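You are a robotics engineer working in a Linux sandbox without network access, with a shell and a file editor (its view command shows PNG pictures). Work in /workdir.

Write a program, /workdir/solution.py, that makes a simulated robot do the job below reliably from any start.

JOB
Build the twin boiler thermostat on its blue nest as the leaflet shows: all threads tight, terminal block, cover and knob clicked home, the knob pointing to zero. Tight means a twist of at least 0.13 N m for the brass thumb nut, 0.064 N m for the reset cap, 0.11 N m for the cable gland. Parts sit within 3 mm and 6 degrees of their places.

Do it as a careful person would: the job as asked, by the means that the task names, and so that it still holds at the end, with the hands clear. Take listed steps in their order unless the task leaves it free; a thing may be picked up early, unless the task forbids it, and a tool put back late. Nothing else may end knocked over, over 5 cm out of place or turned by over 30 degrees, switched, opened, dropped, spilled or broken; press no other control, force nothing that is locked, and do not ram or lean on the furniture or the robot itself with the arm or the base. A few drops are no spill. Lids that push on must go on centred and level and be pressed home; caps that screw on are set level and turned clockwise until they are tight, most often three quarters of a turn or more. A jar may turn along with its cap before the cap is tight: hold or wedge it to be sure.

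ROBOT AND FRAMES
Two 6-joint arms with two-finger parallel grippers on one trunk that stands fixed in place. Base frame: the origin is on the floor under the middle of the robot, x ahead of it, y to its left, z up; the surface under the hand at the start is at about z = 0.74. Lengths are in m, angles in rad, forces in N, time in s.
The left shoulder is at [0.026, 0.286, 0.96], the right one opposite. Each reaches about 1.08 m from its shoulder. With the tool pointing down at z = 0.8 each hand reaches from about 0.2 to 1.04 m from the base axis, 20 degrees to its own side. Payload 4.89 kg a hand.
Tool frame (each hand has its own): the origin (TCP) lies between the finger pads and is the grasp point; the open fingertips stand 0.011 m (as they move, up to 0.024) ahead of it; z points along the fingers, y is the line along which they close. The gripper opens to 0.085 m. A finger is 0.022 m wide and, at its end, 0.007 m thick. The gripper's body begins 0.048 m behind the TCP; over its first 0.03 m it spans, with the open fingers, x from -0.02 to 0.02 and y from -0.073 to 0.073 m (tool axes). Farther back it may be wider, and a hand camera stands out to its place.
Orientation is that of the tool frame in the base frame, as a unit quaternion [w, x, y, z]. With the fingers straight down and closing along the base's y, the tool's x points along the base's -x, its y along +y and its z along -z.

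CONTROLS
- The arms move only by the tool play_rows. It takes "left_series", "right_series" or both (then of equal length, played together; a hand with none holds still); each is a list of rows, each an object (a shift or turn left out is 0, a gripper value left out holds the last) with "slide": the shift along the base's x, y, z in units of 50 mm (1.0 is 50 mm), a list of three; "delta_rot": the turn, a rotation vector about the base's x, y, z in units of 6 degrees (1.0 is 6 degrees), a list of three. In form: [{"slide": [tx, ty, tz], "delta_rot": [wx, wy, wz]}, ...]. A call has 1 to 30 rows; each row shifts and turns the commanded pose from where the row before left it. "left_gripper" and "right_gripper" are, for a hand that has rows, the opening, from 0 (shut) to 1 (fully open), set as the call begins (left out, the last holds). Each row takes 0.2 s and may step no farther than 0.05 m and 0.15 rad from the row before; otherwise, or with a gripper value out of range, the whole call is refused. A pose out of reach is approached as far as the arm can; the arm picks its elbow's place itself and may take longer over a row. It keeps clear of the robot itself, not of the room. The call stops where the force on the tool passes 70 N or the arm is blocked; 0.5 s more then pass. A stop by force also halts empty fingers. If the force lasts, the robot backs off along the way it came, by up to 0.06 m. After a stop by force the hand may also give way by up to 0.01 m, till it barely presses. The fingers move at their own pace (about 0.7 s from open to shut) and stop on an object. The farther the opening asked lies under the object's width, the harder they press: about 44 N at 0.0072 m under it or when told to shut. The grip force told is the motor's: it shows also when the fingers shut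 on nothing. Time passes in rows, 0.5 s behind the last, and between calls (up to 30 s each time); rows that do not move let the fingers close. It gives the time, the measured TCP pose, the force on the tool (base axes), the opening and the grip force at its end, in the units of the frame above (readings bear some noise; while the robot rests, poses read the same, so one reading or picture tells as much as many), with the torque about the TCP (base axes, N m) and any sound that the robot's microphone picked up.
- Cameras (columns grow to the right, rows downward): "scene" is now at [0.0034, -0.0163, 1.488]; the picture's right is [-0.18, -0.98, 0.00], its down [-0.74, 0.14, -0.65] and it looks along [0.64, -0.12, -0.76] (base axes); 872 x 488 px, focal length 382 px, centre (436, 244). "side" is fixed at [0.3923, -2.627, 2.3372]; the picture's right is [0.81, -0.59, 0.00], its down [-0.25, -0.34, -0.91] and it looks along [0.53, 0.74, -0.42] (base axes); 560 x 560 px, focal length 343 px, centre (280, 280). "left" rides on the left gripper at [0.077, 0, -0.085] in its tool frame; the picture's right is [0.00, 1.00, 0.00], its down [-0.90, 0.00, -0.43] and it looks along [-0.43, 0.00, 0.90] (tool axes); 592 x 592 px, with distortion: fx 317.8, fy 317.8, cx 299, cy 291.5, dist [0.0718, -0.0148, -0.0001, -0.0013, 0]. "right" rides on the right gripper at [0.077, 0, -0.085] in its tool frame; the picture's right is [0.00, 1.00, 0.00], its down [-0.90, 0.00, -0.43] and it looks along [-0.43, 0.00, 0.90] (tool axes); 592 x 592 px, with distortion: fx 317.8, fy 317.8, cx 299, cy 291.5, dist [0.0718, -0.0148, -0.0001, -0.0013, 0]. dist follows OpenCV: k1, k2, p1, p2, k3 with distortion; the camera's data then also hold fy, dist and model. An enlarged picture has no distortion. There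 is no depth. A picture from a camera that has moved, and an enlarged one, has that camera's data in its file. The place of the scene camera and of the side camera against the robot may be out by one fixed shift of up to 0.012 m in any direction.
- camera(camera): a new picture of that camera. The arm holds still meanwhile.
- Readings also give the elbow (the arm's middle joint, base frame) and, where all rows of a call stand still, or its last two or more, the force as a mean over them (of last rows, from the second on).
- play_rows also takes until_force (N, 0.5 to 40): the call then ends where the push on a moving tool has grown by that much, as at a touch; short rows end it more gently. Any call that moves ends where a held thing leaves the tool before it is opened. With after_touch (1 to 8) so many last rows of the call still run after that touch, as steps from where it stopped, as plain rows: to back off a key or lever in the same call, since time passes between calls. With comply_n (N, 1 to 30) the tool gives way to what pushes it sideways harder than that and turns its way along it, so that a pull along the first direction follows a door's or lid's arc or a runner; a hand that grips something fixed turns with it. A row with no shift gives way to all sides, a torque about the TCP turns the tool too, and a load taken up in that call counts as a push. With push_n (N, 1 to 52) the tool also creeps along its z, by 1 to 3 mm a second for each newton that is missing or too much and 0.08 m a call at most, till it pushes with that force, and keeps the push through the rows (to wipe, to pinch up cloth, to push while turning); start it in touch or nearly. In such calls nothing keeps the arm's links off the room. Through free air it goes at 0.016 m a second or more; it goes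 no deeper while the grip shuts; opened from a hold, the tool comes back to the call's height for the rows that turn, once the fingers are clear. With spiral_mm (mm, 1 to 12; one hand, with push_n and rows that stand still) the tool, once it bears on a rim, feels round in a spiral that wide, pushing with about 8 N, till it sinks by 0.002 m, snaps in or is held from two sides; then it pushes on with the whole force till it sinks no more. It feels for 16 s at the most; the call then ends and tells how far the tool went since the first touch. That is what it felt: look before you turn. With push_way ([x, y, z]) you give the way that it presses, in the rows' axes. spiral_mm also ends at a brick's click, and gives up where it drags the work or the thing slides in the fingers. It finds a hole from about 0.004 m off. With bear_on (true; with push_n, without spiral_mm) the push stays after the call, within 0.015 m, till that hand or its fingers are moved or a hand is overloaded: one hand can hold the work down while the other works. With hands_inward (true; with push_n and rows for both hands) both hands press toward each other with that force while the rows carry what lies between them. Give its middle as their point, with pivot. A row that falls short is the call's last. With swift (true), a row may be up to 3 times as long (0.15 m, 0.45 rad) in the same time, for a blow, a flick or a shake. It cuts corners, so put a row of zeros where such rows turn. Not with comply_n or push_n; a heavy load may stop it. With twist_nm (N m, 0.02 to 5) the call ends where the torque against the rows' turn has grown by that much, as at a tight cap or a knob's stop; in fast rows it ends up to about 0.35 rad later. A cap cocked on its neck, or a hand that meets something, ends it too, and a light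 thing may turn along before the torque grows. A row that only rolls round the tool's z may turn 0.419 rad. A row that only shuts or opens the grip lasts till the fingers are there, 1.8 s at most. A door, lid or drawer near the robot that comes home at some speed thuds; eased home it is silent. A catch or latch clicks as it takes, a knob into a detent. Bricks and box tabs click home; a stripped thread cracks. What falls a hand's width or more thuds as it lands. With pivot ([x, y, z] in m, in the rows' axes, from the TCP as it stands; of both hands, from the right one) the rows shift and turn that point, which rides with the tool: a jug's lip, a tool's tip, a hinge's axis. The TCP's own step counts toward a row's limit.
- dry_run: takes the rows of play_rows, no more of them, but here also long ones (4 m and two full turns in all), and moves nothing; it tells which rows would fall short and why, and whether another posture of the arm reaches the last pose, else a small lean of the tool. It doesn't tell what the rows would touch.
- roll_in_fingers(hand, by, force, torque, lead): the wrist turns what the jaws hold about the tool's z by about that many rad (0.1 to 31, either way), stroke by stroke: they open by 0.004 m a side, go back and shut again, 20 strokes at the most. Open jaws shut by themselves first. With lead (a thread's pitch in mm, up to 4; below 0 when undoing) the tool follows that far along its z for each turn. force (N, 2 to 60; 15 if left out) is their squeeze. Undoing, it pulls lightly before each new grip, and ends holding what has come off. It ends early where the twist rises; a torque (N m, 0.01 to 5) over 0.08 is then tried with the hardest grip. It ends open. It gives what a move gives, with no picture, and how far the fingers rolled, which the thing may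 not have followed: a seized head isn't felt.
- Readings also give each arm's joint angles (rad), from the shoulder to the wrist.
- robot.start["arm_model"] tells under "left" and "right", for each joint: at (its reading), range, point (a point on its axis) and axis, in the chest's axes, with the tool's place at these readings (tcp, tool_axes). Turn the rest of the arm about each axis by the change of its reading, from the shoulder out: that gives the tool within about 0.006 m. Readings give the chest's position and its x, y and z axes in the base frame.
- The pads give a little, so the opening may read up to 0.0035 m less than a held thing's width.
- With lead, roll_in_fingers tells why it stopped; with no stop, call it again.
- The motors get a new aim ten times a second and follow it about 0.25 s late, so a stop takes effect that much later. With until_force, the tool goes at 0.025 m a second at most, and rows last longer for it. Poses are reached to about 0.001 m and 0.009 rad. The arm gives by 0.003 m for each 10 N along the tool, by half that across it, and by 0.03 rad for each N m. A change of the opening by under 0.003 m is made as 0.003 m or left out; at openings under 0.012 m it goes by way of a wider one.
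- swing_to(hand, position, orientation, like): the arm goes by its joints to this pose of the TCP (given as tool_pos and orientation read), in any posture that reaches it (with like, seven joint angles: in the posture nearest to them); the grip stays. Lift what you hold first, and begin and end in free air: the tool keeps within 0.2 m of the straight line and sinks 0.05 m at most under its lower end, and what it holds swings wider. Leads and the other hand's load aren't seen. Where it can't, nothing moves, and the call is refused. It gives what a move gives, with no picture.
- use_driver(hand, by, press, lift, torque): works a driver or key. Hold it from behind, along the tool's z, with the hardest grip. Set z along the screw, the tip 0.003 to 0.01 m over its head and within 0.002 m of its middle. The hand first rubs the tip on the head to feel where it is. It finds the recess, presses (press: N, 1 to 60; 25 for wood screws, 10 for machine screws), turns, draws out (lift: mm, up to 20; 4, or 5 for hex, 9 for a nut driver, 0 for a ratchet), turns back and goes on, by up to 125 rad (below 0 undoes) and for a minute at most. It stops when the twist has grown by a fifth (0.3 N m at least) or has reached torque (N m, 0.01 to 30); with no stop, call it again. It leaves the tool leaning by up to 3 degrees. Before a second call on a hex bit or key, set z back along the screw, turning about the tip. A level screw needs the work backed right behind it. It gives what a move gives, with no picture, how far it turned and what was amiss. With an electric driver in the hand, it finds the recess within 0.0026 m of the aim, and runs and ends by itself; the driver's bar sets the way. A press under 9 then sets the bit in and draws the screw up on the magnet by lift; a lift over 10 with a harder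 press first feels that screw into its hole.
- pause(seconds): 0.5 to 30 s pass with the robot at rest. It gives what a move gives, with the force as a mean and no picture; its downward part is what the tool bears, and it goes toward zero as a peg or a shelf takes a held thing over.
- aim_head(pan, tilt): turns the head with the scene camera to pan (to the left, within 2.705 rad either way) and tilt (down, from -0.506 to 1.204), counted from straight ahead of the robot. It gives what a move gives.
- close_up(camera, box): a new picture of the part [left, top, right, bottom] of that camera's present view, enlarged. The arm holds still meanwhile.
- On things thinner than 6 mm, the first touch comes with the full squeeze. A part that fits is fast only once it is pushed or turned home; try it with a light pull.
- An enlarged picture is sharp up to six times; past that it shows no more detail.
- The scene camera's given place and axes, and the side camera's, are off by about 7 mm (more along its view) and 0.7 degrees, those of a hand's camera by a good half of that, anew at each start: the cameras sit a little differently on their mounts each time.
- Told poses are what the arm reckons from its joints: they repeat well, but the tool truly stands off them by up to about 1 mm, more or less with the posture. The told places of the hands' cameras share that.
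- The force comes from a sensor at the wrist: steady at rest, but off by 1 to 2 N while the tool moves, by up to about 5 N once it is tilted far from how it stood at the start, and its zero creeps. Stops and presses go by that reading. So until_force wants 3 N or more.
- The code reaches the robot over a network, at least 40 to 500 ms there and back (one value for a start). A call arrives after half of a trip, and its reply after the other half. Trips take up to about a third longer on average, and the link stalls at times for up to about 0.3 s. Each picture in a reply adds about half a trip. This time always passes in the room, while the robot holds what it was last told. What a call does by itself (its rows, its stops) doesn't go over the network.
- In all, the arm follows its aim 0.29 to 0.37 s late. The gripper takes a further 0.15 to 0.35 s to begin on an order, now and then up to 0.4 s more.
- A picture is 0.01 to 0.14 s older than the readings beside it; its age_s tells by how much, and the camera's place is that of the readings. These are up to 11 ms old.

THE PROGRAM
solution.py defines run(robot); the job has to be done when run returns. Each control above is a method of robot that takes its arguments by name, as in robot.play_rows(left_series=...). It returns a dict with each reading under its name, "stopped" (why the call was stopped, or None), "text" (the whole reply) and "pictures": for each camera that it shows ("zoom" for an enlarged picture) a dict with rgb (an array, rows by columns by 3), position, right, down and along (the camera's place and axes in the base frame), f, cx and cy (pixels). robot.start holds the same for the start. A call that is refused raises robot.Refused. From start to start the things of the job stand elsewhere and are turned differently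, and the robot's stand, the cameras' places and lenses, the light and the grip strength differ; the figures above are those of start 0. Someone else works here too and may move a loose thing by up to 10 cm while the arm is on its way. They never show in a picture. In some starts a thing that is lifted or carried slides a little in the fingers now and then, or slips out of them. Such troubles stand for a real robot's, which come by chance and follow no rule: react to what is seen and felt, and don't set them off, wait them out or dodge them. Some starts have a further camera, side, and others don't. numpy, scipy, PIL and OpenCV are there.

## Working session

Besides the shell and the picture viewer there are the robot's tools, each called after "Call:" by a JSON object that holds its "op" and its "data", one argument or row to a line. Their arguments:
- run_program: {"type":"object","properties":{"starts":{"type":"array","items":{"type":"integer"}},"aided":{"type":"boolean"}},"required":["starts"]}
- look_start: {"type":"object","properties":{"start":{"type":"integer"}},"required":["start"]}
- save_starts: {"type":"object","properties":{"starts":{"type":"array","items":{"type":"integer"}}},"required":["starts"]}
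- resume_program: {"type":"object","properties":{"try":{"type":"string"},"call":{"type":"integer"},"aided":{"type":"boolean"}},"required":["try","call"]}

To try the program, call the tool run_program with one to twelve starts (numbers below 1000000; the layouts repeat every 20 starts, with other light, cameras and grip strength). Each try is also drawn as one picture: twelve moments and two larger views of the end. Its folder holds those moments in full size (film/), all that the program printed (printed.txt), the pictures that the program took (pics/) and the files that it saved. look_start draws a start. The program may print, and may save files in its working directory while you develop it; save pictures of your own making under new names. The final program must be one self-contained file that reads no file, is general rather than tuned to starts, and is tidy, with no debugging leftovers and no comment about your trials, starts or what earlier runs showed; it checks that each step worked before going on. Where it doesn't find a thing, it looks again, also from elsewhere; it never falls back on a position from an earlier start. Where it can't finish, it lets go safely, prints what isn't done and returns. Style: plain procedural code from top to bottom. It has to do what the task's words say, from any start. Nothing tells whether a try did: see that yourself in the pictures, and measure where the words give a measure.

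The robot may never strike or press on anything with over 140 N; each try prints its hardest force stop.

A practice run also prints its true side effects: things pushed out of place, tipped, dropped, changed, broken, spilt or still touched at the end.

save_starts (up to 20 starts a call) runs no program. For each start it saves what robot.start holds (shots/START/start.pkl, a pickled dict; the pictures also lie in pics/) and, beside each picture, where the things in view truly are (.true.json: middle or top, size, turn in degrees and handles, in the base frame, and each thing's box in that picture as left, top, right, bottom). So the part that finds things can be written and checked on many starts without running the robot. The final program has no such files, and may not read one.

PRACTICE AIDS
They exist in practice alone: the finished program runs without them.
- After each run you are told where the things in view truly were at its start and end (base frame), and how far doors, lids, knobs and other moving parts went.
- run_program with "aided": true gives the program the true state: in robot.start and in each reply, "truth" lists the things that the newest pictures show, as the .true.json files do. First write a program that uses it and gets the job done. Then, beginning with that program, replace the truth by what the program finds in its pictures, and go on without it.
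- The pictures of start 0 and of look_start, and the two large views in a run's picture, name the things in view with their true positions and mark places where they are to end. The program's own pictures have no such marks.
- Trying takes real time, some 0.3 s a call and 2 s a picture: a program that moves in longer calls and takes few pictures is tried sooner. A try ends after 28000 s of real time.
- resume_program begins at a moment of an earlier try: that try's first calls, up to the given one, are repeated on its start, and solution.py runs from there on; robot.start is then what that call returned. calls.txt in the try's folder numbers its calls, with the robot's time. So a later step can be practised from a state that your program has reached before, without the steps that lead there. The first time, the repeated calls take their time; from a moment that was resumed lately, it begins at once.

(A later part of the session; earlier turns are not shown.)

Call:
{"op": "run_program", "data": {
  "starts": [40,41,42,43,50,52,54,55]
}}

```text
start 40: the program ran to its end; ended at 1122 s after 579 calls; force stops 0; side effects: none; picture: runs/014_start40/film.png
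truly, at the start (base frame, m): thermostat chassis middle [0.559, 0.173, 0.78], turned -7.0 degrees; bulb sensor middle [0.8, -0.14, 0.751], turned -67.0 degrees; ceramic switch deck middle [0.513, 0.284, 0.755], turned 158.0 degrees; push pin middle [0.642, 0.251, 0.75], turned -19.0 degrees; copper contact blade middle [0.706, 0.134, 0.744], turned -132.0 degrees; return spring middle [0.593, -0.355, 0.747], turned 161.0 degrees; bulb sensor middle [0.809, 0.146, 0.751], turned 60.0 degrees; ceramic switch deck middle [0.82, -0.03, 0.755], turned -9.0 degrees; push pin middle [0.809, 0.221, 0.75], turned 91.0 degrees; copper contact blade middle [0.749, 0.347, 0.744], turned -154.0 degrees; return spring middle [0.578, -0.326, 0.747], turned -27.0 degrees; spindle bridge middle [0.495, -0.019, 0.765], turned 89.0 degrees; dial bezel middle [0.693, -0.434, 0.744], turned -135.0 degrees; terminal block middle [0.786, -0.403, 0.748], turned 20.0 degrees; brass thumb nut middle [0.498, 0.045, 0.746], turned -123.0 degrees; brass thumb nut middle [0.545, -0.027, 0.745], turned 171.0 degrees
truly, at the end (base frame, m): thermostat chassis middle [0.67, -0.1, 0.845], turned -90.0 degrees; bulb sensor middle [0.751, 0.099, 0.784], turned 139.0 degrees; ceramic switch deck middle [0.513, 0.284, 0.755], turned 158.0 degrees; push pin middle [0.642, 0.251, 0.75], turned -19.0 degrees; copper contact blade middle [0.706, 0.134, 0.744], turned -132.0 degrees; return spring middle [0.593, -0.355, 0.747], turned 161.0 degrees; bulb sensor middle [0.67, -0.063, 0.791], turned -179.0 degrees; ceramic switch deck middle [0.82, -0.03, 0.755], turned -9.0 degrees; push pin middle [0.809, 0.221, 0.75], turned 91.0 degrees; copper contact blade middle [0.749, 0.347, 0.744], turned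 -154.0 degrees; return spring middle [0.578, -0.326, 0.747], turned -27.0 degrees; spindle bridge middle [0.495, -0.019, 0.765], turned 89.0 degrees; dial bezel middle [0.693, -0.434, 0.744], turned -135.0 degrees; terminal block middle [0.786, -0.403, 0.748], turned 20.0 degrees; brass thumb nut middle [0.498, 0.045, 0.746], turned -123.0 degrees; brass thumb nut middle [0.545, -0.027, 0.745], turned 171.0 degrees
6 z67.7 62>15 way1.0 to rack 4s
    [210 t404 r556] TAKE FAILED sensor replan
  [210 t404 r559] sensor [460.  82.  12.] up[0.86 0.46 0.22] right w36 z72.1 32>45 way1.0 to rack 3s
      in hand sensor slide 18.91 scores [0.4  0.34] d[-3.66  0.08 15.45] r[ 0.04  5.12 -0.22] n534 gap34.7
      insert sensor False h[67.4, 66.1] off[-1.97  1.51] calls2
      in hand sensor slide 9.49 scores [0.44 0.35] d[-7.78  0.62 -0.57] r[-0.07  3.92  0.36] n514 gap34.7
    [235 t458 r608] PUT FAILED sensor held
    [235 t458 r608] SET ASIDE sensor gap34.7
      stayed sensor False  []
    [254 t491 r634] PUT FAILED sensor lost
    [254 t491 r634] LOOK FOR sensor [460.  80.  12.] tumbled
      search sensor 1s e0.46 c0.63 [446.  79.  11.] up[ 0.94 -0.25  0.23]
      search sensor 1s None
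      search sensor anyhow 0s None
      search sensor 1s None
      search sensor anyhow 1s None
      search sensor 3s None
      search sensor anyhow 6s None
    [321 t619 r762] -> False
  [321 t619 r766] sensor [446.  79.  11.] up[ 0.94 -0.24  0.24] right w36 z67.7 61>15 way1.0 to rack 4s
      in hand sensor slide 1.59 scores [0.39 0.63] d[-0.72  0.05 -0.  ] r[-0.07 -1.33  0.01] n597 gap34.7
    [335 t657 r795] PUT FAILED sensor held
    [335 t657 r795] SET ASIDE sensor gap34.7
    [341 t664 r804] PUT FAILED sensor held
    [345 t677 r815] LOOK FOR sensor [460. 220.  38.] tumbled
      search sensor 1s e0.68 c0.59 [460. 220.  38.] up[0. 0. 1.]
      search sensor 0s None
      search sensor anyhow 0s None
      search sensor 1s None
      search sensor anyhow 1s None
      stock: pin was [-320.  140.   10.] up[-0. -0.  1.] now [-321.  138.   10.] up[-0. -0.  1.]
      search sensor 4s None
      search sensor anyhow 6s None
    [409 t804 r970] -> False
  [409 t804 r970] sensor [460. 221.  38.] up[-0. -0.  1.] right w36 z66.1 0>0 way1.0 to SEAT 0s
      insert sensor True h[0.15, 0.35] off[0.61 1.21] calls2
    [431 t854 r1020] LOOK FOR sensor None tumbled
      search sensor 3s None
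      search sensor anyhow 6s None
    [480 t930 r1128] -> False
    [480 t930 r1128] LOOK FOR sensor None tumbled
      search sensor 3s None
      search sensor anyhow 7s None
    [529 t1022 r1216] -> False
    [529 t1022 r1216] LOOK FOR sensor None tumbled
      search sensor 2s None
      search sensor anyhow 7s None
    [578 t1108 r1321] -> False
Not done: sensor, deck, deck, pin, pin, blade, blade, spring, spring, terminal, bridge, nut, nut, cover, gland, cap, bezel, knob
[579 t1122 r1329] end rss 336

start 41: the program ran to its end; ended at 1535 s after 799 calls; force stops 0; side effects: none; picture: runs/014_start41/film.png
truly, at the start (base frame, m): thermostat chassis middle [0.511, 0.02, 0.78], turned 151.0 degrees; bulb sensor middle [0.852, 0.282, 0.751], turned 7.0 degrees; ceramic switch deck middle [0.792, 0.454, 0.755], turned -79.0 degrees; push pin middle [0.757, 0.163, 0.75], turned 69.0 degrees; copper contact blade middle [0.45, 0.303, 0.744], turned 128.0 degrees; return spring middle [0.522, -0.459, 0.747], turned 74.0 degrees; bulb sensor middle [0.693, 0.007, 0.751], turned 57.0 degrees; ceramic switch deck middle [0.606, 0.213, 0.755], turned 150.0 degrees; push pin middle [0.779, 0.039, 0.75], turned 63.0 degrees; copper contact blade middle [0.636, 0.112, 0.744], turned -57.0 degrees; return spring middle [0.75, -0.25, 0.747], turned 152.0 degrees; spindle bridge middle [0.784, -0.154, 0.758], turned 87.0 degrees; dial bezel middle [0.641, -0.471, 0.744], turned 159.0 degrees; terminal block middle [0.476, -0.311, 0.748], turned 30.0 degrees; brass thumb nut middle [0.461, -0.103, 0.745], turned -136.0 degrees; brass thumb nut middle [0.549, -0.064, 0.745], turned -152.0 degrees
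truly, at the end (base frame, m): thermostat chassis middle [0.62, -0.05, 0.845], turned -90.0 degrees; bulb sensor middle [0.62, -0.013, 0.791], turned -140.0 degrees; ceramic switch deck middle [0.792, 0.454, 0.755], turned -79.0 degrees; push pin middle [0.757, 0.163, 0.75], turned 69.0 degrees; copper contact blade middle [0.45, 0.303, 0.744], turned 128.0 degrees; return spring middle [0.522, -0.459, 0.747], turned 74.0 degrees; bulb sensor middle [0.699, 0.149, 0.784], turned 150.0 degrees; ceramic switch deck middle [0.606, 0.213, 0.755], turned 150.0 degrees; push pin middle [0.779, 0.039, 0.75], turned 63.0 degrees; copper contact blade middle [0.636, 0.112, 0.744], turned -57.0 degrees; return spring middle [0.75, -0.25, 0.747], turned 152.0 degrees; spindle bridge middle [0.784, -0.154, 0.758], turned 87.0 degrees; dial bezel middle [0.641, -0.471, 0.744], turned 159.0 degrees; terminal block middle [0.476, -0.311, 0.748], turned 30.0 degrees; brass thumb nut middle [0.461, -0.103, 0.745], turned -136.0 degrees; brass thumb nut middle [0.549, -0.064, 0.745], turned -152.0 degrees
anyhow 1s None
      search sensor 0s None
      search sensor anyhow 0s None
      search sensor 3s None
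      search sensor anyhow 5s None
    [420 t827 r997] -> False
  [420 t827 r1000] sensor [ -89. -138.   11.] up[0.94 0.25 0.24] right w36 z67.7 61>15 way1.0 to rack 3s
    [421 t849 r1013] TAKE FAILED sensor replan
  [421 t849 r1017] sensor [ -89. -138.   11.] up[0.94 0.25 0.24] right w36 z72.1 31>45 way1.0 to rack 4s
    [435 t872 r1045] PUT FAILED sensor held
    [435 t872 r1045] SET ASIDE sensor gap36.1
  [454 t903 r1091] sensor [-100. -132.   11.] up[0.94 0.25 0.21] right w36 z70.9 48>30 way1.0 to rack 5s
    [468 t931 r1123] PUT FAILED sensor held
    [468 t931 r1123] SET ASIDE sensor gap35.0
    [474 t937 r1134] PUT FAILED sensor held
    [478 t947 r1144] LOOK FOR sensor [-22. 116.  43.] tumbled
      search sensor 1s e0.48 c0.57 [-40. 130.  12.] up[ 0.96 -0.19  0.21]
      search sensor 1s None
      search sensor anyhow 1s None
      search sensor 2s None
      search sensor anyhow 1s None
      search sensor 4s None
      search sensor anyhow 6s None
    [540 t1061 r1271] -> False
  [540 t1061 r1275] sensor [-40. 130.  11.] up[ 0.95 -0.2   0.22] left w36 z72.1 32>45 way1.0 to rack 4s
  [562 t1112 r1329] sensor [-269.   81.   43.] up[-0.01  0.    1.  ] left w36 z68.1 1>0 way1.0 to SEAT 1s
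      insert sensor True h[0.02] off[-0.01 -0.23] calls1
    [583 t1142 r1358] LOOK FOR sensor None tumbled
      search sensor 3s None
      search sensor anyhow 5s None
    [631 t1216 r1433] -> False
    [631 t1216 r1433] LOOK FOR sensor None tumbled
      search sensor 3s None
      search sensor anyhow 5s None
    [680 t1299 r1523] -> False
    [680 t1299 r1523] LOOK FOR sensor None tumbled
      search sensor 3s e0.36 c0.58 [ 615. -202.   30.] up[ 0.99 -0.01  0.12]
      search sensor anyhow 5s None
    [729 t1383 r1605] -> [ 615. -202.   30.] up[ 0.99 -0.01  0.12]
  [729 t1383 r1608] sensor [ 615. -202.   30.] up[ 0.99 -0.01  0.12] right w36 z72.1 40>45 way1.0 to rack 3s
    [731 t1401 r1621] TAKE FAILED sensor lost
    [731 t1401 r1621] LOOK FOR sensor [ 615. -202.   30.] tumbled
      search sensor 1s None
      search sensor anyhow 1s None
      search sensor 0s None
      search sensor anyhow 0s None
      search sensor 4s None
      search sensor anyhow 6s None
    [798 t1519 r1745] -> False
Not done: sensor, deck, deck, pin, pin, blade, blade, spring, spring, terminal, bridge, nut, nut, cover, gland, cap, bezel, knob
[799 t1535 r1754] end rss 343

start 42: the program ran to its end; ended at 248 s after 131 calls; force stops 0; side effects: none; picture: runs/014_start42/film.png
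truly, at the start (base frame, m): thermostat chassis middle [0.545, 0.185, 0.783], turned -90.0 degrees; bulb sensor middle [0.761, 0.369, 0.751], turned 77.0 degrees; ceramic switch deck middle [0.776, 0.046, 0.755], turned 73.0 degrees; push pin middle [0.624, 0.128, 0.75], turned -178.0 degrees; copper contact blade middle [0.682, 0.206, 0.744], turned 71.0 degrees; return spring middle [0.854, 0.066, 0.747], turned -28.0 degrees; bulb sensor middle [0.841, 0.144, 0.751], turned -24.0 degrees; ceramic switch deck middle [0.694, 0.127, 0.755], turned 85.0 degrees; push pin middle [0.531, 0.334, 0.75], turned -50.0 degrees; copper contact blade middle [0.811, 0.205, 0.744], turned 5.0 degrees; return spring middle [0.663, -0.519, 0.747], turned -22.0 degrees; spindle bridge middle [0.557, -0.013, 0.768], turned -64.0 degrees; dial bezel middle [0.599, -0.426, 0.744], turned 70.0 degrees; terminal block middle [0.514, -0.241, 0.748], turned 17.0 degrees; brass thumb nut middle [0.492, -0.149, 0.745], turned -90.0 degrees; brass thumb nut middle [0.754, -0.21, 0.745], turned 85.0 degrees
truly, at the end (base frame, m): thermostat chassis middle [0.545, 0.185, 0.783], turned -90.0 degrees; bulb sensor middle [0.761, 0.369, 0.751], turned 77.0 degrees; ceramic switch deck middle [0.776, 0.046, 0.755], turned 73.0 degrees; push pin middle [0.624, 0.128, 0.75], turned -178.0 degrees; copper contact blade middle [0.682, 0.206, 0.744], turned 71.0 degrees; return spring middle [0.854, 0.066, 0.747], turned -28.0 degrees; bulb sensor middle [0.841, 0.144, 0.751], turned -24.0 degrees; ceramic switch deck middle [0.694, 0.127, 0.755], turned 85.0 degrees; push pin middle [0.531, 0.334, 0.75], turned -50.0 degrees; copper contact blade middle [0.811, 0.205, 0.744], turned 5.0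 degrees; return spring middle [0.663, -0.519, 0.747], turned -22.0 degrees; spindle bridge middle [0.557, -0.013, 0.768], turned -64.0 degrees; dial bezel middle [0.599, -0.426, 0.744], turned 70.0 degrees; terminal block middle [0.514, -0.241, 0.748], turned 17.0 degrees; brass thumb nut middle [0.492, -0.149, 0.745], turned -90.0 degrees; brass thumb nut middle [0.754, -0.21, 0.745], turned 85.0 degrees
calibrate left 10 0.08 [-25.74  -9.73  -3.63] [ 0.6  -0.01 -0.48]
calibrate right 17 0.08 [-0.27 -0.06 -2.23] [0.64 0.12 0.05]
calibrate left 18 0.05 [  0.45  -7.1  -12.25] [ 0.39  0.44 -0.19]
calibrate right 28 0.07 [ 0.25  3.28 -1.04] [ 0.98  0.18 -0.52]
calibrate left 31 0.07 [ -4.11  -2.3  -13.74] [-0.07 -0.73 -1.33]
calibrate right 38 0.09 [ 1.72  0.37 -5.41] [ 0.54 -0.21  0.03]
[130 t238 r242] surveyed False missing [] rss 252 nest [ 0.94 -0.15  0.74] -84.6
The nest was not found.
Not done: chassis, sensor, sensor, deck, deck, pin, pin, blade, blade, spring, spring, terminal, bridge, nut, nut, cover, gland, cap, bezel, knob
[131 t248 r249] end rss 252

start 43: the program ran to its end; ended at 1946 s after 1069 calls; force stops 0; side effects: none; picture: runs/014_start43/film.png
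truly, at the start (base frame, m): thermostat chassis middle [0.495, 0.185, 0.783], turned -90.0 degrees; bulb sensor middle [0.619, -0.082, 0.786], turned 140.0 degrees; ceramic switch deck middle [0.765, 0.073, 0.755], turned 69.0 degrees; push pin middle [0.783, 0.155, 0.75], turned 74.0 degrees; copper contact blade middle [0.83, 0.252, 0.744], turned -145.0 degrees; return spring middle [0.811, -0.041, 0.747], turned -151.0 degrees; bulb sensor middle [0.582, 0.138, 0.751], turned 51.0 degrees; ceramic switch deck middle [0.534, -0.078, 0.755], turned 144.0 degrees; push pin middle [0.633, 0.344, 0.75], turned 14.0 degrees; copper contact blade middle [0.459, 0.324, 0.744], turned -73.0 degrees; return spring middle [0.55, -0.236, 0.747], turned -138.0 degrees; spindle bridge middle [0.517, -0.31, 0.766], turned -16.0 degrees; dial bezel middle [0.513, -0.29, 0.744], turned 145.0 degrees; terminal block middle [0.665, -0.272, 0.748], turned -106.0 degrees; brass thumb nut middle [0.448, -0.441, 0.745], turned 54.0 degrees; brass thumb nut middle [0.766, -0.184, 0.745], turned 74.0 degrees
truly, at the end (base frame, m): thermostat chassis middle [0.743, -0.125, 0.769], turned -117.0 degrees; bulb sensor middle [0.714, -0.067, 0.772], turned -121.0 degrees; ceramic switch deck middle [0.741, -0.138, 0.769], turned -120.0 degrees; push pin middle [0.735, -0.134, 0.768], turned 72.0 degrees; copper contact blade middle [0.769, -0.099, 0.768], turned 59.0 degrees; return spring middle [0.765, -0.115, 0.768], turned -118.0 degrees; bulb sensor middle [0.691, -0.112, 0.769], turned 64.0 degrees; ceramic switch deck middle [0.762, -0.095, 0.769], turned -120.0 degrees; push pin middle [0.756, -0.091, 0.768], turned -122.0 degrees; copper contact blade middle [0.747, -0.142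, 0.768], turned -121.0 degrees; spindle bridge middle [0.785, -0.132, 0.768], turned -117.0 degrees; dial bezel middle [0.513, -0.29, 0.744], turned 145.0 degrees; brass thumb nut middle [0.749, -0.181, 0.769], turned -117.0 degrees; thermostat cover middle [0.752, -0.129, 0.769], turned -117.0 degrees; reset cap middle [0.693, -0.002, 0.748], turned -147.0 degrees; cable gland middle [0.496, -0.374, 0.76], turned 180.0 degrees
7s
  [669 t1185 r1775] cover [370.  89.  38.] up[-0.  0.  1.] right w58 z51.0 0>0 way1.0 to SEAT 0s
      insert cover True h[1.65] off[-0.21  0.83] calls1
  [691 t1220 r1824] gland [380. -80.  12.] up[ 1.   -0.02 -0.01] right w23 z11.1 46>45 way1.0 to gland ring 2s
  [712 t1252 r1850] gland [ 325. -124.   19.] up[ 0.01 -0.    1.  ] right w23 z11.3 0>0 way1.0 to SEAT 0s
      insert gland False h[6.64, 6.74] off[-1.75  1.34] calls2
      insert gland False h[6.56] off[-0.41  1.79] calls2
    [743 t1311 r1987] PUT FAILED gland held
    [743 t1311 r1987] SET ASIDE gland gap22.4
      insert gland True h[-2.18, -2.08] off[-1.1  -0.17] calls2
  [757 t1331 r2010] gland [ 325. -126.   19.] up[-0. -0.  1.] right w23 z11.3 0>0 way1.0 to SEAT 0s
      insert gland False h[6.47, 6.37] off[1.39 1.25] calls2
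      insert gland False h[6.72, 7.02] off[ 0.46 -0.85] calls2
    [788 t1379 r2112] PUT FAILED gland held
    [788 t1379 r2112] SET ASIDE gland gap23.2
      in hand gland slide 2.18 scores [0.56 0.45] d[ 0.74  0.29 -0.97] r[ 0.09  4.63 -0.08] n550 gap23.2
      insert gland True h[-0.51, -0.61] off[-1.46  1.61] calls2
  [802 t1400 r2135] gland [ 324. -125.   19.] up[-0.   -0.01  1.  ] right w23 z11.3 0>0 way1.0 to SEAT 0s
      insert gland False h[13.21, 13.81] off[0.86 0.81] calls2
      insert gland True h[-6.66, -69.56] off[1.03 0.11] calls2
      tighten gland 0.010 calls12
      tighten gland 0.000 calls12
      tighten gland 0.020 calls12
      tighten gland 0.020 calls12
      tighten gland 0.012 calls12
      screw gland False turned 6.80
    [927 t1664 r2439] PUT FAILED gland held
    [927 t1664 r2439] SET ASIDE gland gap23.2
      in hand gland slide 6.61 scores [0.56 0.26] d[ 0.85  0.47 -6.49] r[ 0.02 -1.14  0.12] n594 gap23.2
      insert gland True h[5.75, 0.65] off[-2.31  1.56] calls2
  [941 t1688 r2458] gland [ 324. -125.   19.] up[-0.   -0.01  1.  ] right w23 z11.3 0>0 way1.0 to SEAT 0s
      insert gland True h[-6.66, -69.46] off[0.63 0.3 ] calls2
      tighten gland 0.011 calls12
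      tighten gland 0.000 calls12
      tighten gland 0.039 calls12
      tighten gland 0.011 calls12
      tighten gland 0.012 calls12
      screw gland False turned 6.80
    [1055 t1921 r2611] PUT FAILED gland held
    [1055 t1921 r2611] SET ASIDE gland gap22.8
      in hand gland slide 4.06 scores [0.52 0.25] d[ 0.74  0.06 -3.79] r[-0.02  2.65  0.08] n586 gap22.8
      insert gland True h[-2.47] off[0.97 0.96] calls2
ABORT time guard
[1069 t1945 r2633] end rss 294

start 50: the program ran to its end; ended at 1687 s after 949 calls; force stops 0; side effects: none; picture: runs/014_start50/film.png
truly, at the start (base frame, m): thermostat chassis middle [0.621, 0.233, 0.775], turned 54.0 degrees; bulb sensor middle [0.932, 0.362, 0.751], turned 138.0 degrees; ceramic switch deck middle [0.728, 0.424, 0.755], turned 119.0 degrees; push pin middle [0.723, 0.139, 0.75], turned 92.0 degrees; copper contact blade middle [0.592, 0.411, 0.744], turned 101.0 degrees; return spring middle [0.733, -0.079, 0.747], turned -97.0 degrees; bulb sensor middle [0.832, 0.181, 0.751], turned 2.0 degrees; ceramic switch deck middle [0.502, -0.22, 0.755], turned 153.0 degrees; push pin middle [0.578, 0.418, 0.75], turned -41.0 degrees; copper contact blade middle [0.644, 0.139, 0.744], turned -162.0 degrees; return spring middle [0.833, -0.049, 0.747], turned -11.0 degrees; spindle bridge middle [0.766, 0.037, 0.763], turned -14.0 degrees; dial bezel middle [0.783, -0.462, 0.744], turned -172.0 degrees; terminal block middle [0.615, -0.384, 0.748], turned 131.0 degrees; brass thumb nut middle [0.589, -0.301, 0.745], turned -108.0 degrees; brass thumb nut middle [0.498, -0.323, 0.745], turned 66.0 degrees
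truly, at the end (base frame, m): thermostat chassis middle [0.67, -0.05, 0.845], turned -90.0 degrees; bulb sensor middle [0.67, -0.063, 0.791], turned -92.0 degrees; ceramic switch deck middle [0.67, -0.015, 0.847], turned -89.0 degrees; push pin middle [0.669, -0.015, 0.84], turned 3.0 degrees; copper contact blade middle [0.669, -0.063, 0.855], turned -89.0 degrees; bulb sensor middle [0.67, -0.014, 0.791], turned -1.0 degrees; push pin middle [0.669, -0.062, 0.84], turned -146.0 degrees; copper contact blade middle [0.669, -0.015, 0.855], turned 91.0 degrees; return spring middle [0.669, -0.031, 0.859], turned 95.0 degrees; spindle bridge middle [0.669, -0.038, 0.885], turned -90.0 degrees; dial bezel middle [0.67, -0.015, 0.891], turned -127.0 degrees; thermostat cover middle [0.67, -0.05, 0.854], turned -90.0 degrees; pointer knob middle [0.669, -0.014, 0.901], turned -91.0 degrees; reset cap middle [0.67, -0.062, 0.895], turned -78.0 degrees; cable gland middle [0.67, -0.114, 0.898], turned -21.0 degrees
-0.   -0.01  1.  ]
      search bridge anyhow 4s e0.57 c0.83 [ 359. -106.   18.] up[-0.   -0.01  1.  ]
    [592 t1024 r1332] -> [ 359. -107.   18.] up[-0.   -0.01  1.  ]
  [592 t1024 r1333] bridge [ 359. -107.   18.] up[-0.   -0.01  1.  ] right w31 z2.8 0>0 way1.0 to SEAT 0s
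      insert bridge True h[0.44] off[-0.23  0.16] calls1
  [613 t1058 r1367] nut [ 273. -173.    5.] up[-0. -0.  1.] right w20 z3.7 0>0 way1.0 to SEAT 0s
      insert nut True h[6.13] off[-0.02 -0.02] calls1
      tighten nut 0.201 calls4
      screw nut True turned 6.02
  [663 t1168 r1578] nut [251. -82.   5.] up[-0. -0.  1.] right w20 z2.2 0>0 way1.0 to SEAT 0s
      insert nut True h[5.81] off[ 0.4  -0.19] calls1
      tighten nut 0.200 calls4
      screw nut True turned 6.01
  [717 t1279 r1806] cover [300. 143.  29.] up[-0.  1.  0.] right w71 z35.6 45>45 way1.0 to [ 130. -130.   88.] up[-1.  0.  0.] 7s
    [719 t1290 r1813] TAKE FAILED cover lost
    [719 t1290 r1813] LOOK FOR cover [300. 143.  29.] 
      search cover 2s e0.67 c0.85 [300. 143.  29.] up[-0.  1. -0.]
    [725 t1303 r1824] -> [300. 143.  29.] up[-0.  1. -0.]
  [725 t1303 r1830] cover [300. 143.  29.] up[-0.  1. -0.] right w71 z35.6 45>45 way1.0 to [ 130. -130.   88.] up[-1.  0.  0.] 6s
  [744 t1340 r1867] cover [ 131. -129.   88.] up[-1. -0. -0.] right w58 z63.1 45>45 way1.0 to [220. 100.  38.] up[0. 0. 1.] 7s
  [771 t1390 r1909] cover [220. 101.  39.] up[0. 0. 1.] right w58 z51.0 0>0 way1.0 to SEAT 0s
      insert cover True h[-0.04] off[0.15 0.2 ] calls1
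  [793 t1426 r1963] gland [110. 167.  11.] up[ 1.    0.01 -0.01] right w23 z17.2 31>60 way1.0 to gland ring 3s
  [814 t1454 r1990] gland [ 326. -125.   19.] up[0.01 0.   1.  ] right w23 z11.3 0>0 way1.0 to SEAT 0s
      insert gland False h[6.23, 6.33] off[0.65 1.77] calls2
      insert gland True h[5.73, 5.63] off[1.12 1.31] calls2
      tighten gland 0.170 calls6
      screw gland True turned 2.95
  [866 t1552 r2190] cap [ 458. -154.    8.] up[-0.01 -0.02  1.  ] right w21 z5.0 1>0 way1.0 to SEAT 0s
      insert cap True h[3.15] off[-0.27 -0.55] calls1
      tighten cap 0.139 calls5
      screw cap True turned 2.97
  [905 t1622 r2325] bezel [411. 113.   4.] up[0. 0. 1.] right w44 z1.7 0>0 way1.0 to SEAT 1s
      insert bezel True h[-0.24] off[-0.05 -0.16] calls1
  [926 t1652 r2364] knob [371.   9.  11.] up[-0. -0.  1.] right w28 z7.5 0>0 way1.0 to SEAT 0s
      insert knob True h[2.19] off[-0.16 -0.03] calls1
The thermostat is built.
[949 t1687 r2407] end rss 306

start 52: the program ran to its end; ended at 1747 s after 813 calls; force stops 0; side effects: none; picture: runs/014_start52/film.png
truly, at the start (base frame, m): thermostat chassis middle [0.713, -0.194, 0.782], turned 48.0 degrees; bulb sensor middle [0.949, -0.148, 0.751], turned -154.0 degrees; ceramic switch deck middle [0.951, -0.334, 0.755], turned 126.0 degrees; push pin middle [0.643, -0.344, 0.75], turned 104.0 degrees; copper contact blade middle [0.73, -0.344, 0.744], turned -165.0 degrees; return spring middle [0.48, -0.454, 0.747], turned -94.0 degrees; bulb sensor middle [1.082, -0.357, 0.751], turned -27.0 degrees; ceramic switch deck middle [0.6, -0.372, 0.755], turned -48.0 degrees; push pin middle [0.906, -0.282, 0.75], turned 47.0 degrees; copper contact blade middle [0.819,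 -0.059, 0.744], turned -154.0 degrees; return spring middle [0.576, -0.728, 0.747], turned 62.0 degrees; spindle bridge middle [0.78, -0.485, 0.758], turned 20.0 degrees; dial bezel middle [0.301, -0.712, 0.744], turned -122.0 degrees; terminal block middle [0.504, -0.68, 0.748], turned -135.0 degrees; brass thumb nut middle [0.402, -0.487, 0.745], turned 89.0 degrees; brass thumb nut middle [0.666, -0.606, 0.745], turned -54.0 degrees
truly, at the end (base frame, m): thermostat chassis middle [0.504, -0.724, 0.769], turned -149.0 degrees; bulb sensor middle [0.508, -0.661, 0.77], turned -148.0 degrees; push pin middle [0.491, -0.728, 0.768], turned -153.0 degrees; copper contact blade middle [0.498, -0.741, 0.768], turned -153.0 degrees; bulb sensor middle [0.468, -0.685, 0.771], turned 18.0 degrees; ceramic switch deck middle [0.536, -0.709, 0.769], turned -152.0 degrees; copper contact blade middle [0.54, -0.716, 0.768], turned -153.0 degrees; spindle bridge middle [0.535, -0.753, 0.769], turned -149.0 degrees; dial bezel middle [0.301, -0.712, 0.744], turned -122.0 degrees; thermostat cover middle [0.509, -0.733, 0.769], turned -149.0 degrees; reset cap middle [0.497, -0.674, 0.748], turned 106.0 degrees; cable gland middle [0.429, -0.938, 0.751], turned -139.0 degrees
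[0.19 0.21] d[0. 0. 0.] r[-0. -0. -0.] n566 gap22.4
    [738 t1567 r2159] PUT FAILED gland held
    [742 t1578 r2169] LOOK FOR gland [459. 194.  10.] tumbled
      search gland 2s e0.72 c0.96 [460. 194.  12.] up[ 0.97  0.26 -0.03]
      search gland anyhow 1s e0.72 c0.96 [460. 194.  12.] up[ 0.97  0.26 -0.03]
    [750 t1597 r2186] -> [460. 194.  12.] up[ 0.97  0.26 -0.03]
  [750 t1597 r2188] gland [460. 194.  12.] up[ 0.97  0.26 -0.03] right w23 z11.1 47>45 way1.0 to [340. 140.  15.] up[0. 0. 1.] 2s
    [750 t1597 r2188] TAKE FAILED gland replan
  [750 t1597 r2190] gland [460. 194.  12.] up[ 0.97  0.26 -0.03] right w23 z11.1 47>45 way1.0 to [340. 140.  15.] up[0. 0. 1.] 2s
    [750 t1597 r2190] TAKE FAILED gland replan
  [750 t1597 r2193] gland [460. 194.  12.] up[ 0.97  0.26 -0.03] right w23 z19.1 2>1 way1.0 to [340. 140.  13.] up[ 1.    0.   -0.02] 2s
    [763 t1632 r2222] PUT FAILED gland held
    [763 t1632 r2222] SET ASIDE gland gap22.8
      in hand gland slide None scores [0.2  0.19] d[0. 0. 0.] r[-0.  0. -0.] n552 gap22.8
    [769 t1641 r2236] PUT FAILED gland held
    [773 t1655 r2249] LOOK FOR gland [459. 196.  10.] tumbled
      search gland 1s e0.69 c0.96 [459. 197.  11.] up[ 0.96  0.26 -0.02]
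      search gland anyhow 1s e0.68 c0.96 [459. 197.  11.] up[ 0.96  0.26 -0.02]
    [781 t1675 r2267] -> [459. 197.  11.] up[ 0.96  0.26 -0.02]
  [781 t1675 r2269] gland [459. 197.  11.] up[ 0.96  0.26 -0.02] right w23 z11.1 46>45 way1.0 to [340. 140.  15.] up[0. 0. 1.] 2s
    [781 t1675 r2269] TAKE FAILED gland replan
  [781 t1675 r2271] gland [459. 197.  11.] up[ 0.96  0.26 -0.02] right w23 z11.1 46>45 way1.0 to [340. 140.  15.] up[0. 0. 1.] 2s
    [781 t1675 r2271] TAKE FAILED gland replan
  [781 t1675 r2273] gland [459. 197.  11.] up[ 0.96  0.26 -0.02] right w23 z19.2 1>1 way1.0 to [340. 140.  13.] up[ 1.    0.   -0.02] 2s
      in hand gland slide None scores [0.24 0.24] d[0. 0. 0.] r[-0. -0.  0.] n582 gap22.8
    [795 t1707 r2303] PUT FAILED gland held
    [795 t1707 r2303] SET ASIDE gland gap22.8
      in hand gland slide None scores [0.21 0.2 ] d[0. 0. 0.] r[-0. -0.  0.] n582 gap22.8
    [801 t1718 r2326] PUT FAILED gland held
    [805 t1729 r2337] LOOK FOR gland [460. 196.  10.] tumbled
      search gland 1s e0.71 c0.96 [460. 196.  12.] up[ 0.96  0.27 -0.03]
      search gland anyhow 1s e0.71 c0.95 [460. 196.  12.] up[ 0.97  0.26 -0.03]
    [813 t1746 r2353] -> [460. 196.  12.] up[ 0.96  0.27 -0.03]
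ABORT time guard
[813 t1746 r2353] end rss 249

start 54: the program ran to its end; ended at 761 s after 410 calls; force stops 0; side effects: none; picture: runs/014_start54/film.png
truly, at the start (base frame, m): thermostat chassis middle [0.624, 0.14, 0.781], turned 155.0 degrees; bulb sensor middle [0.893, -0.081, 0.751], turned 130.0 degrees; ceramic switch deck middle [0.868, 0.398, 0.755], turned 132.0 degrees; push pin middle [0.765, 0.153, 0.75], turned 110.0 degrees; copper contact blade middle [0.73, 0.102, 0.744], turned -92.0 degrees; return spring middle [0.667, -0.505, 0.747], turned 30.0 degrees; bulb sensor middle [0.867, 0.164, 0.751], turned 59.0 degrees; ceramic switch deck middle [0.94, 0.264, 0.755], turned 5.0 degrees; push pin middle [0.835, 0.035, 0.75], turned -115.0 degrees; copper contact blade middle [0.762, 0.212, 0.744], turned -127.0 degrees; return spring middle [0.81, -0.194, 0.747], turned -61.0 degrees; spindle bridge middle [0.614, -0.2, 0.758], turned -103.0 degrees; dial bezel middle [0.716, -0.456, 0.744], turned -179.0 degrees; terminal block middle [0.629, -0.324, 0.748], turned -97.0 degrees; brass thumb nut middle [0.555, -0.147, 0.745], turned -87.0 degrees; brass thumb nut middle [0.756, -0.216, 0.745], turned 150.0 degrees
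truly, at the end (base frame, m): thermostat chassis middle [0.72, -0.05, 0.845], turned -90.0 degrees; bulb sensor middle [0.721, -0.014, 0.791], turned 165.0 degrees; ceramic switch deck middle [0.72, -0.061, 0.847], turned -90.0 degrees; push pin middle [0.72, -0.061, 0.84], turned 22.0 degrees; copper contact blade middle [0.72, -0.014, 0.855], turned -90.0 degrees; return spring middle [0.667, -0.505, 0.747], turned 30.0 degrees; bulb sensor middle [0.72, -0.062, 0.791], turned -26.0 degrees; ceramic switch deck middle [0.72, -0.014, 0.847], turned -90.0 degrees; push pin middle [0.72, -0.014, 0.84], turned 169.0 degrees; copper contact blade middle [0.762, 0.212, 0.744], turned -127.0 degrees; return spring middle [0.81, -0.194, 0.747], turned -61.0 degrees; spindle bridge middle [0.614, -0.2, 0.758], turned -103.0 degrees; dial bezel middle [0.716, -0.456, 0.744], turned -179.0 degrees; terminal block middle [0.629, -0.324, 0.748], turned -97.0 degrees; brass thumb nut middle [0.555, -0.147, 0.745], turned -87.0 degrees; brass thumb nut middle [0.756, -0.216, 0.745], turned 150.0 degrees
ensor anyhow 6s e0.51 c0.57 [-386.   56.   12.] up[0.98 0.04 0.21]
    [217 t430 r569] -> [-386.   56.   11.] up[0.97 0.05 0.23]
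  [217 t430 r573] sensor [-386.   56.   11.] up[0.97 0.05 0.23] left w36 z67.7 62>15 way1.0 to rack 4s
  [239 t483 r611] sensor [-269.   80.   43.] up[-0. -0.  1.] left w36 z68.1 0>0 way1.0 to SEAT 1s
      insert sensor True h[0.12] off[-0.18 -0.78] calls1
  [260 t513 r639] deck [-315.  221.   15.] up[ 0. -0.  1.] left w48 z2.0 0>0 way1.0 to SEAT 1s
      insert deck True h[0.53] off[-0.3  -0.23] calls1
  [281 t544 r681] deck [-449.  148.   15.] up[-0. -0.  1.] left w48 z2.0 0>0 way1.0 to SEAT 0s
      insert deck True h[0.19] off[-0.02  0.13] calls1
  [302 t576 r723] pin [-85. 115.  10.] up[0. 0. 1.] left w12 z15.3 0>0 way1.0 to SEAT 1s
      insert pin True h[-0.17] off[-0.09 -0.51] calls1
  [323 t606 r756] pin [-203.   45.   10.] up[-0.  0.  1.] left w12 z13.6 7>7 way1.0 to pin cups 3s
  [344 t635 r783] pin [-385.  -74.   22.] up[-0.  0.  1.] left w12 z16.3 0>0 way1.0 to SEAT 1s
      insert pin True h[-1.91] off[-0.01 -0.05] calls1
  [365 t662 r812] blade [-152.   10.    4.] up[-0.01  0.07  1.  ] left w17 z3.7 4>0 way1.0 to SEAT 1s
      insert blade True h[0.83] off[ 0.19 -0.08] calls1
  [386 t688 r849] NO PLAN blade [-262.   42.    4.] up[-0.  0.  1.] 0s
    [386 t688 r849] LOOK FOR blade [-262.   42.    4.] 
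      search blade 1s e0.58 c0.86 [-262.   43.    5.] up[-0.01  0.04  1.  ]
      search blade anyhow 2s e0.63 c0.85 [-262.   42.    5.] up[-0.   -0.03 -1.  ]
    [394 t707 r873] -> [-262.   43.    5.] up[-0.01  0.04  1.  ]
  [394 t707 r873] NO PLAN blade [-262.   43.    5.] up[-0.01  0.04  1.  ] 0s
    [394 t707 r873] LOOK FOR blade [-262.   43.    5.] 
      search blade 1s e0.55 c0.85 [-262.   42.    4.] up[-0.01  0.    1.  ]
      search blade anyhow 1s e0.55 c0.84 [-262.   42.    4.] up[-0.01  0.01  1.  ]
    [400 t727 r896] -> [-262.   42.    4.] up[-0.01  0.    1.  ]
  [400 t727 r896] NO PLAN blade [-262.   42.    4.] up[-0.01  0.    1.  ] 0s
    [400 t727 r896] LOOK FOR blade [-262.   42.    4.] 
      search blade 1s e0.59 c0.84 [-262.   42.    5.] up[ 0.01 -0.01  1.  ]
      search blade anyhow 2s e0.59 c0.84 [-262.   42.    5.] up[ 0.01 -0.01  1.  ]
    [409 t752 r927] -> [-262.   42.    5.] up[ 0.01 -0.01  1.  ]
  [409 t752 r927] NO PLAN blade [-262.   42.    5.] up[ 0.01 -0.01  1.  ] 0s
Not done: blade, spring, spring, terminal, bridge, nut, nut, cover, gland, cap, bezel, knob
[410 t760 r934] end rss 338

start 55: the program ran to its end; ended at 1486 s after 952 calls; force stops 0; side effects: none; picture: runs/014_start55/film.png
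truly, at the start (base frame, m): thermostat chassis middle [0.602, 0.328, 0.78], turned -101.0 degrees; bulb sensor middle [0.69, 0.138, 0.751], turned -159.0 degrees; ceramic switch deck middle [0.595, 0.181, 0.755], turned 169.0 degrees; push pin middle [0.809, 0.418, 0.75], turned -169.0 degrees; copper contact blade middle [0.896, 0.209, 0.744], turned -142.0 degrees; return spring middle [0.959, 0.08, 0.747], turned 22.0 degrees; bulb sensor middle [0.871, 0.072, 0.751], turned 179.0 degrees; ceramic switch deck middle [0.746, 0.332, 0.755], turned 173.0 degrees; push pin middle [0.713, 0.408, 0.75], turned 29.0 degrees; copper contact blade middle [0.933, 0.391, 0.744], turned 122.0 degrees; return spring middle [0.959, 0.041, 0.747], turned 45.0 degrees; spindle bridge middle [0.767, -0.086, 0.762], turned 114.0 degrees; dial bezel middle [0.641, -0.155, 0.744], turned 110.0 degrees; terminal block middle [0.719, -0.237, 0.748], turned 75.0 degrees; brass thumb nut middle [0.596, -0.307, 0.745], turned 99.0 degrees; brass thumb nut middle [0.666, 0.009, 0.745], turned -40.0 degrees
truly, at the end (base frame, m): thermostat chassis middle [0.77, 0.1, 0.845], turned -90.0 degrees; bulb sensor middle [0.77, 0.136, 0.791], turned -7.0 degrees; ceramic switch deck middle [0.77, 0.136, 0.847], turned -90.0 degrees; push pin middle [0.769, 0.088, 0.84], turned 125.0 degrees; copper contact blade middle [0.769, 0.089, 0.855], turned -89.0 degrees; return spring middle [0.77, 0.072, 0.859], turned -54.0 degrees; bulb sensor middle [0.77, 0.088, 0.791], turned -96.0 degrees; ceramic switch deck middle [0.77, 0.088, 0.847], turned -90.0 degrees; push pin middle [0.77, 0.137, 0.84], turned -80.0 degrees; copper contact blade middle [0.77, 0.137, 0.855], turned 90.0 degrees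; return spring middle [0.77, 0.122, 0.859], turned 30.0 degrees; dial bezel middle [0.77, 0.136, 0.891], turned 110.0 degrees; thermostat cover middle [0.77, 0.1, 0.854], turned -91.0 degrees; pointer knob middle [0.77, 0.136, 0.901], turned -91.0 degrees; reset cap middle [0.77, 0.088, 0.895], turned 2.0 degrees; cable gland middle [0.769, 0.036, 0.898], turned -6.0 degrees
   1.  ] right w23 z11.3 0>0 way1.0 to SEAT 0s
      insert gland False h[6.04, 6.14] off[0.07 1.68] calls2
      insert gland False h[6.42, 6.32] off[-0.28  0.78] calls2
    [658 t1036 r1641] PUT FAILED gland held
    [658 t1036 r1641] SET ASIDE gland gap23.1
      in hand gland slide 1.55 scores [0.64 0.52] d[-1.11  0.06  0.67] r[ 0.08  1.12 -0.18] n510 gap23.1
      insert gland True h[-3.21, -2.81] off[1.32 0.73] calls2
  [672 t1056 r1667] gland [ 324. -124.   19.] up[ 0. -0.  1.] right w23 z11.3 0>0 way1.0 to SEAT 0s
      insert gland False h[6.73, 7.03] off[-2.18 -0.05] calls2
      insert gland False h[7.03, 6.93] off[-0.8   0.42] calls2
    [703 t1103 r1777] PUT FAILED gland held
    [703 t1103 r1777] SET ASIDE gland gap22.4
      insert gland True h[-1.53, -1.33] off[-1.25 -0.38] calls2
  [717 t1122 r1795] gland [ 325. -126.   19.] up[ 0.   -0.02  1.  ] right w23 z11.3 1>0 way1.0 to SEAT 0s
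      insert gland False h[6.08, 6.18] off[-0.29  1.55] calls2
      insert gland False h[6.65, 6.55] off[-0.8  -0.05] calls2
    [748 t1166 r1882] PUT FAILED gland held
    [748 t1166 r1882] SET ASIDE gland gap22.4
      insert gland True h[-2.14, -1.84] off[-1.02 -0.56] calls2
  [762 t1185 r1901] gland [ 325. -126.   19.] up[-0.   -0.01  1.  ] right w23 z11.3 1>0 way1.0 to SEAT 0s
      insert gland False h[6.19, 6.29] off[0.53 1.71] calls2
      insert gland False h[6.43] off[-0.14  1.24] calls2
    [793 t1228 r1998] PUT FAILED gland held
    [793 t1228 r1998] SET ASIDE gland gap22.4
      insert gland True h[-2.08, -2.18] off[-0.15  1.47] calls2
  [807 t1247 r2020] gland [ 324. -125.   19.] up[-0.02 -0.03  1.  ] right w23 z11.3 2>0 way1.0 to SEAT 0s
      insert gland True h[6.26, 5.86] off[-1.16  0.44] calls2
      tighten gland 0.169 calls6
      screw gland True turned 2.96
  [848 t1331 r2215] cap [  91. -177.    8.] up[ 0. -0.  1.] left w21 z5.0 0>0 way1.0 to SEAT 0s
      insert cap True h[2.72] off[0.2  0.08] calls1
      tighten cap 0.110 calls6
      screw cap True turned 2.99
  [889 t1406 r2368] bezel [ 256. -129.    3.] up[-0. -0.  1.] left w44 z2.7 0>0 way1.0 to SEAT 1s
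      insert bezel True h[0.04] off[0.46 0.03] calls1
  [910 t1431 r2399] knob [320.  24.  10.] up[ 0.   -0.01  1.  ] left w28 z7.3 15>15 way1.0 to [  0. 140.  11.] up[0. 0. 1.] 3s
  [929 t1457 r2421] knob [  1. 140.  11.] up[0. 0. 1.] left w28 z7.5 0>0 way1.0 to SEAT 0s
      insert knob True h[2.44] off[-0.29  0.32] calls1
The thermostat is built.
[952 t1486 r2460] end rss 251
```

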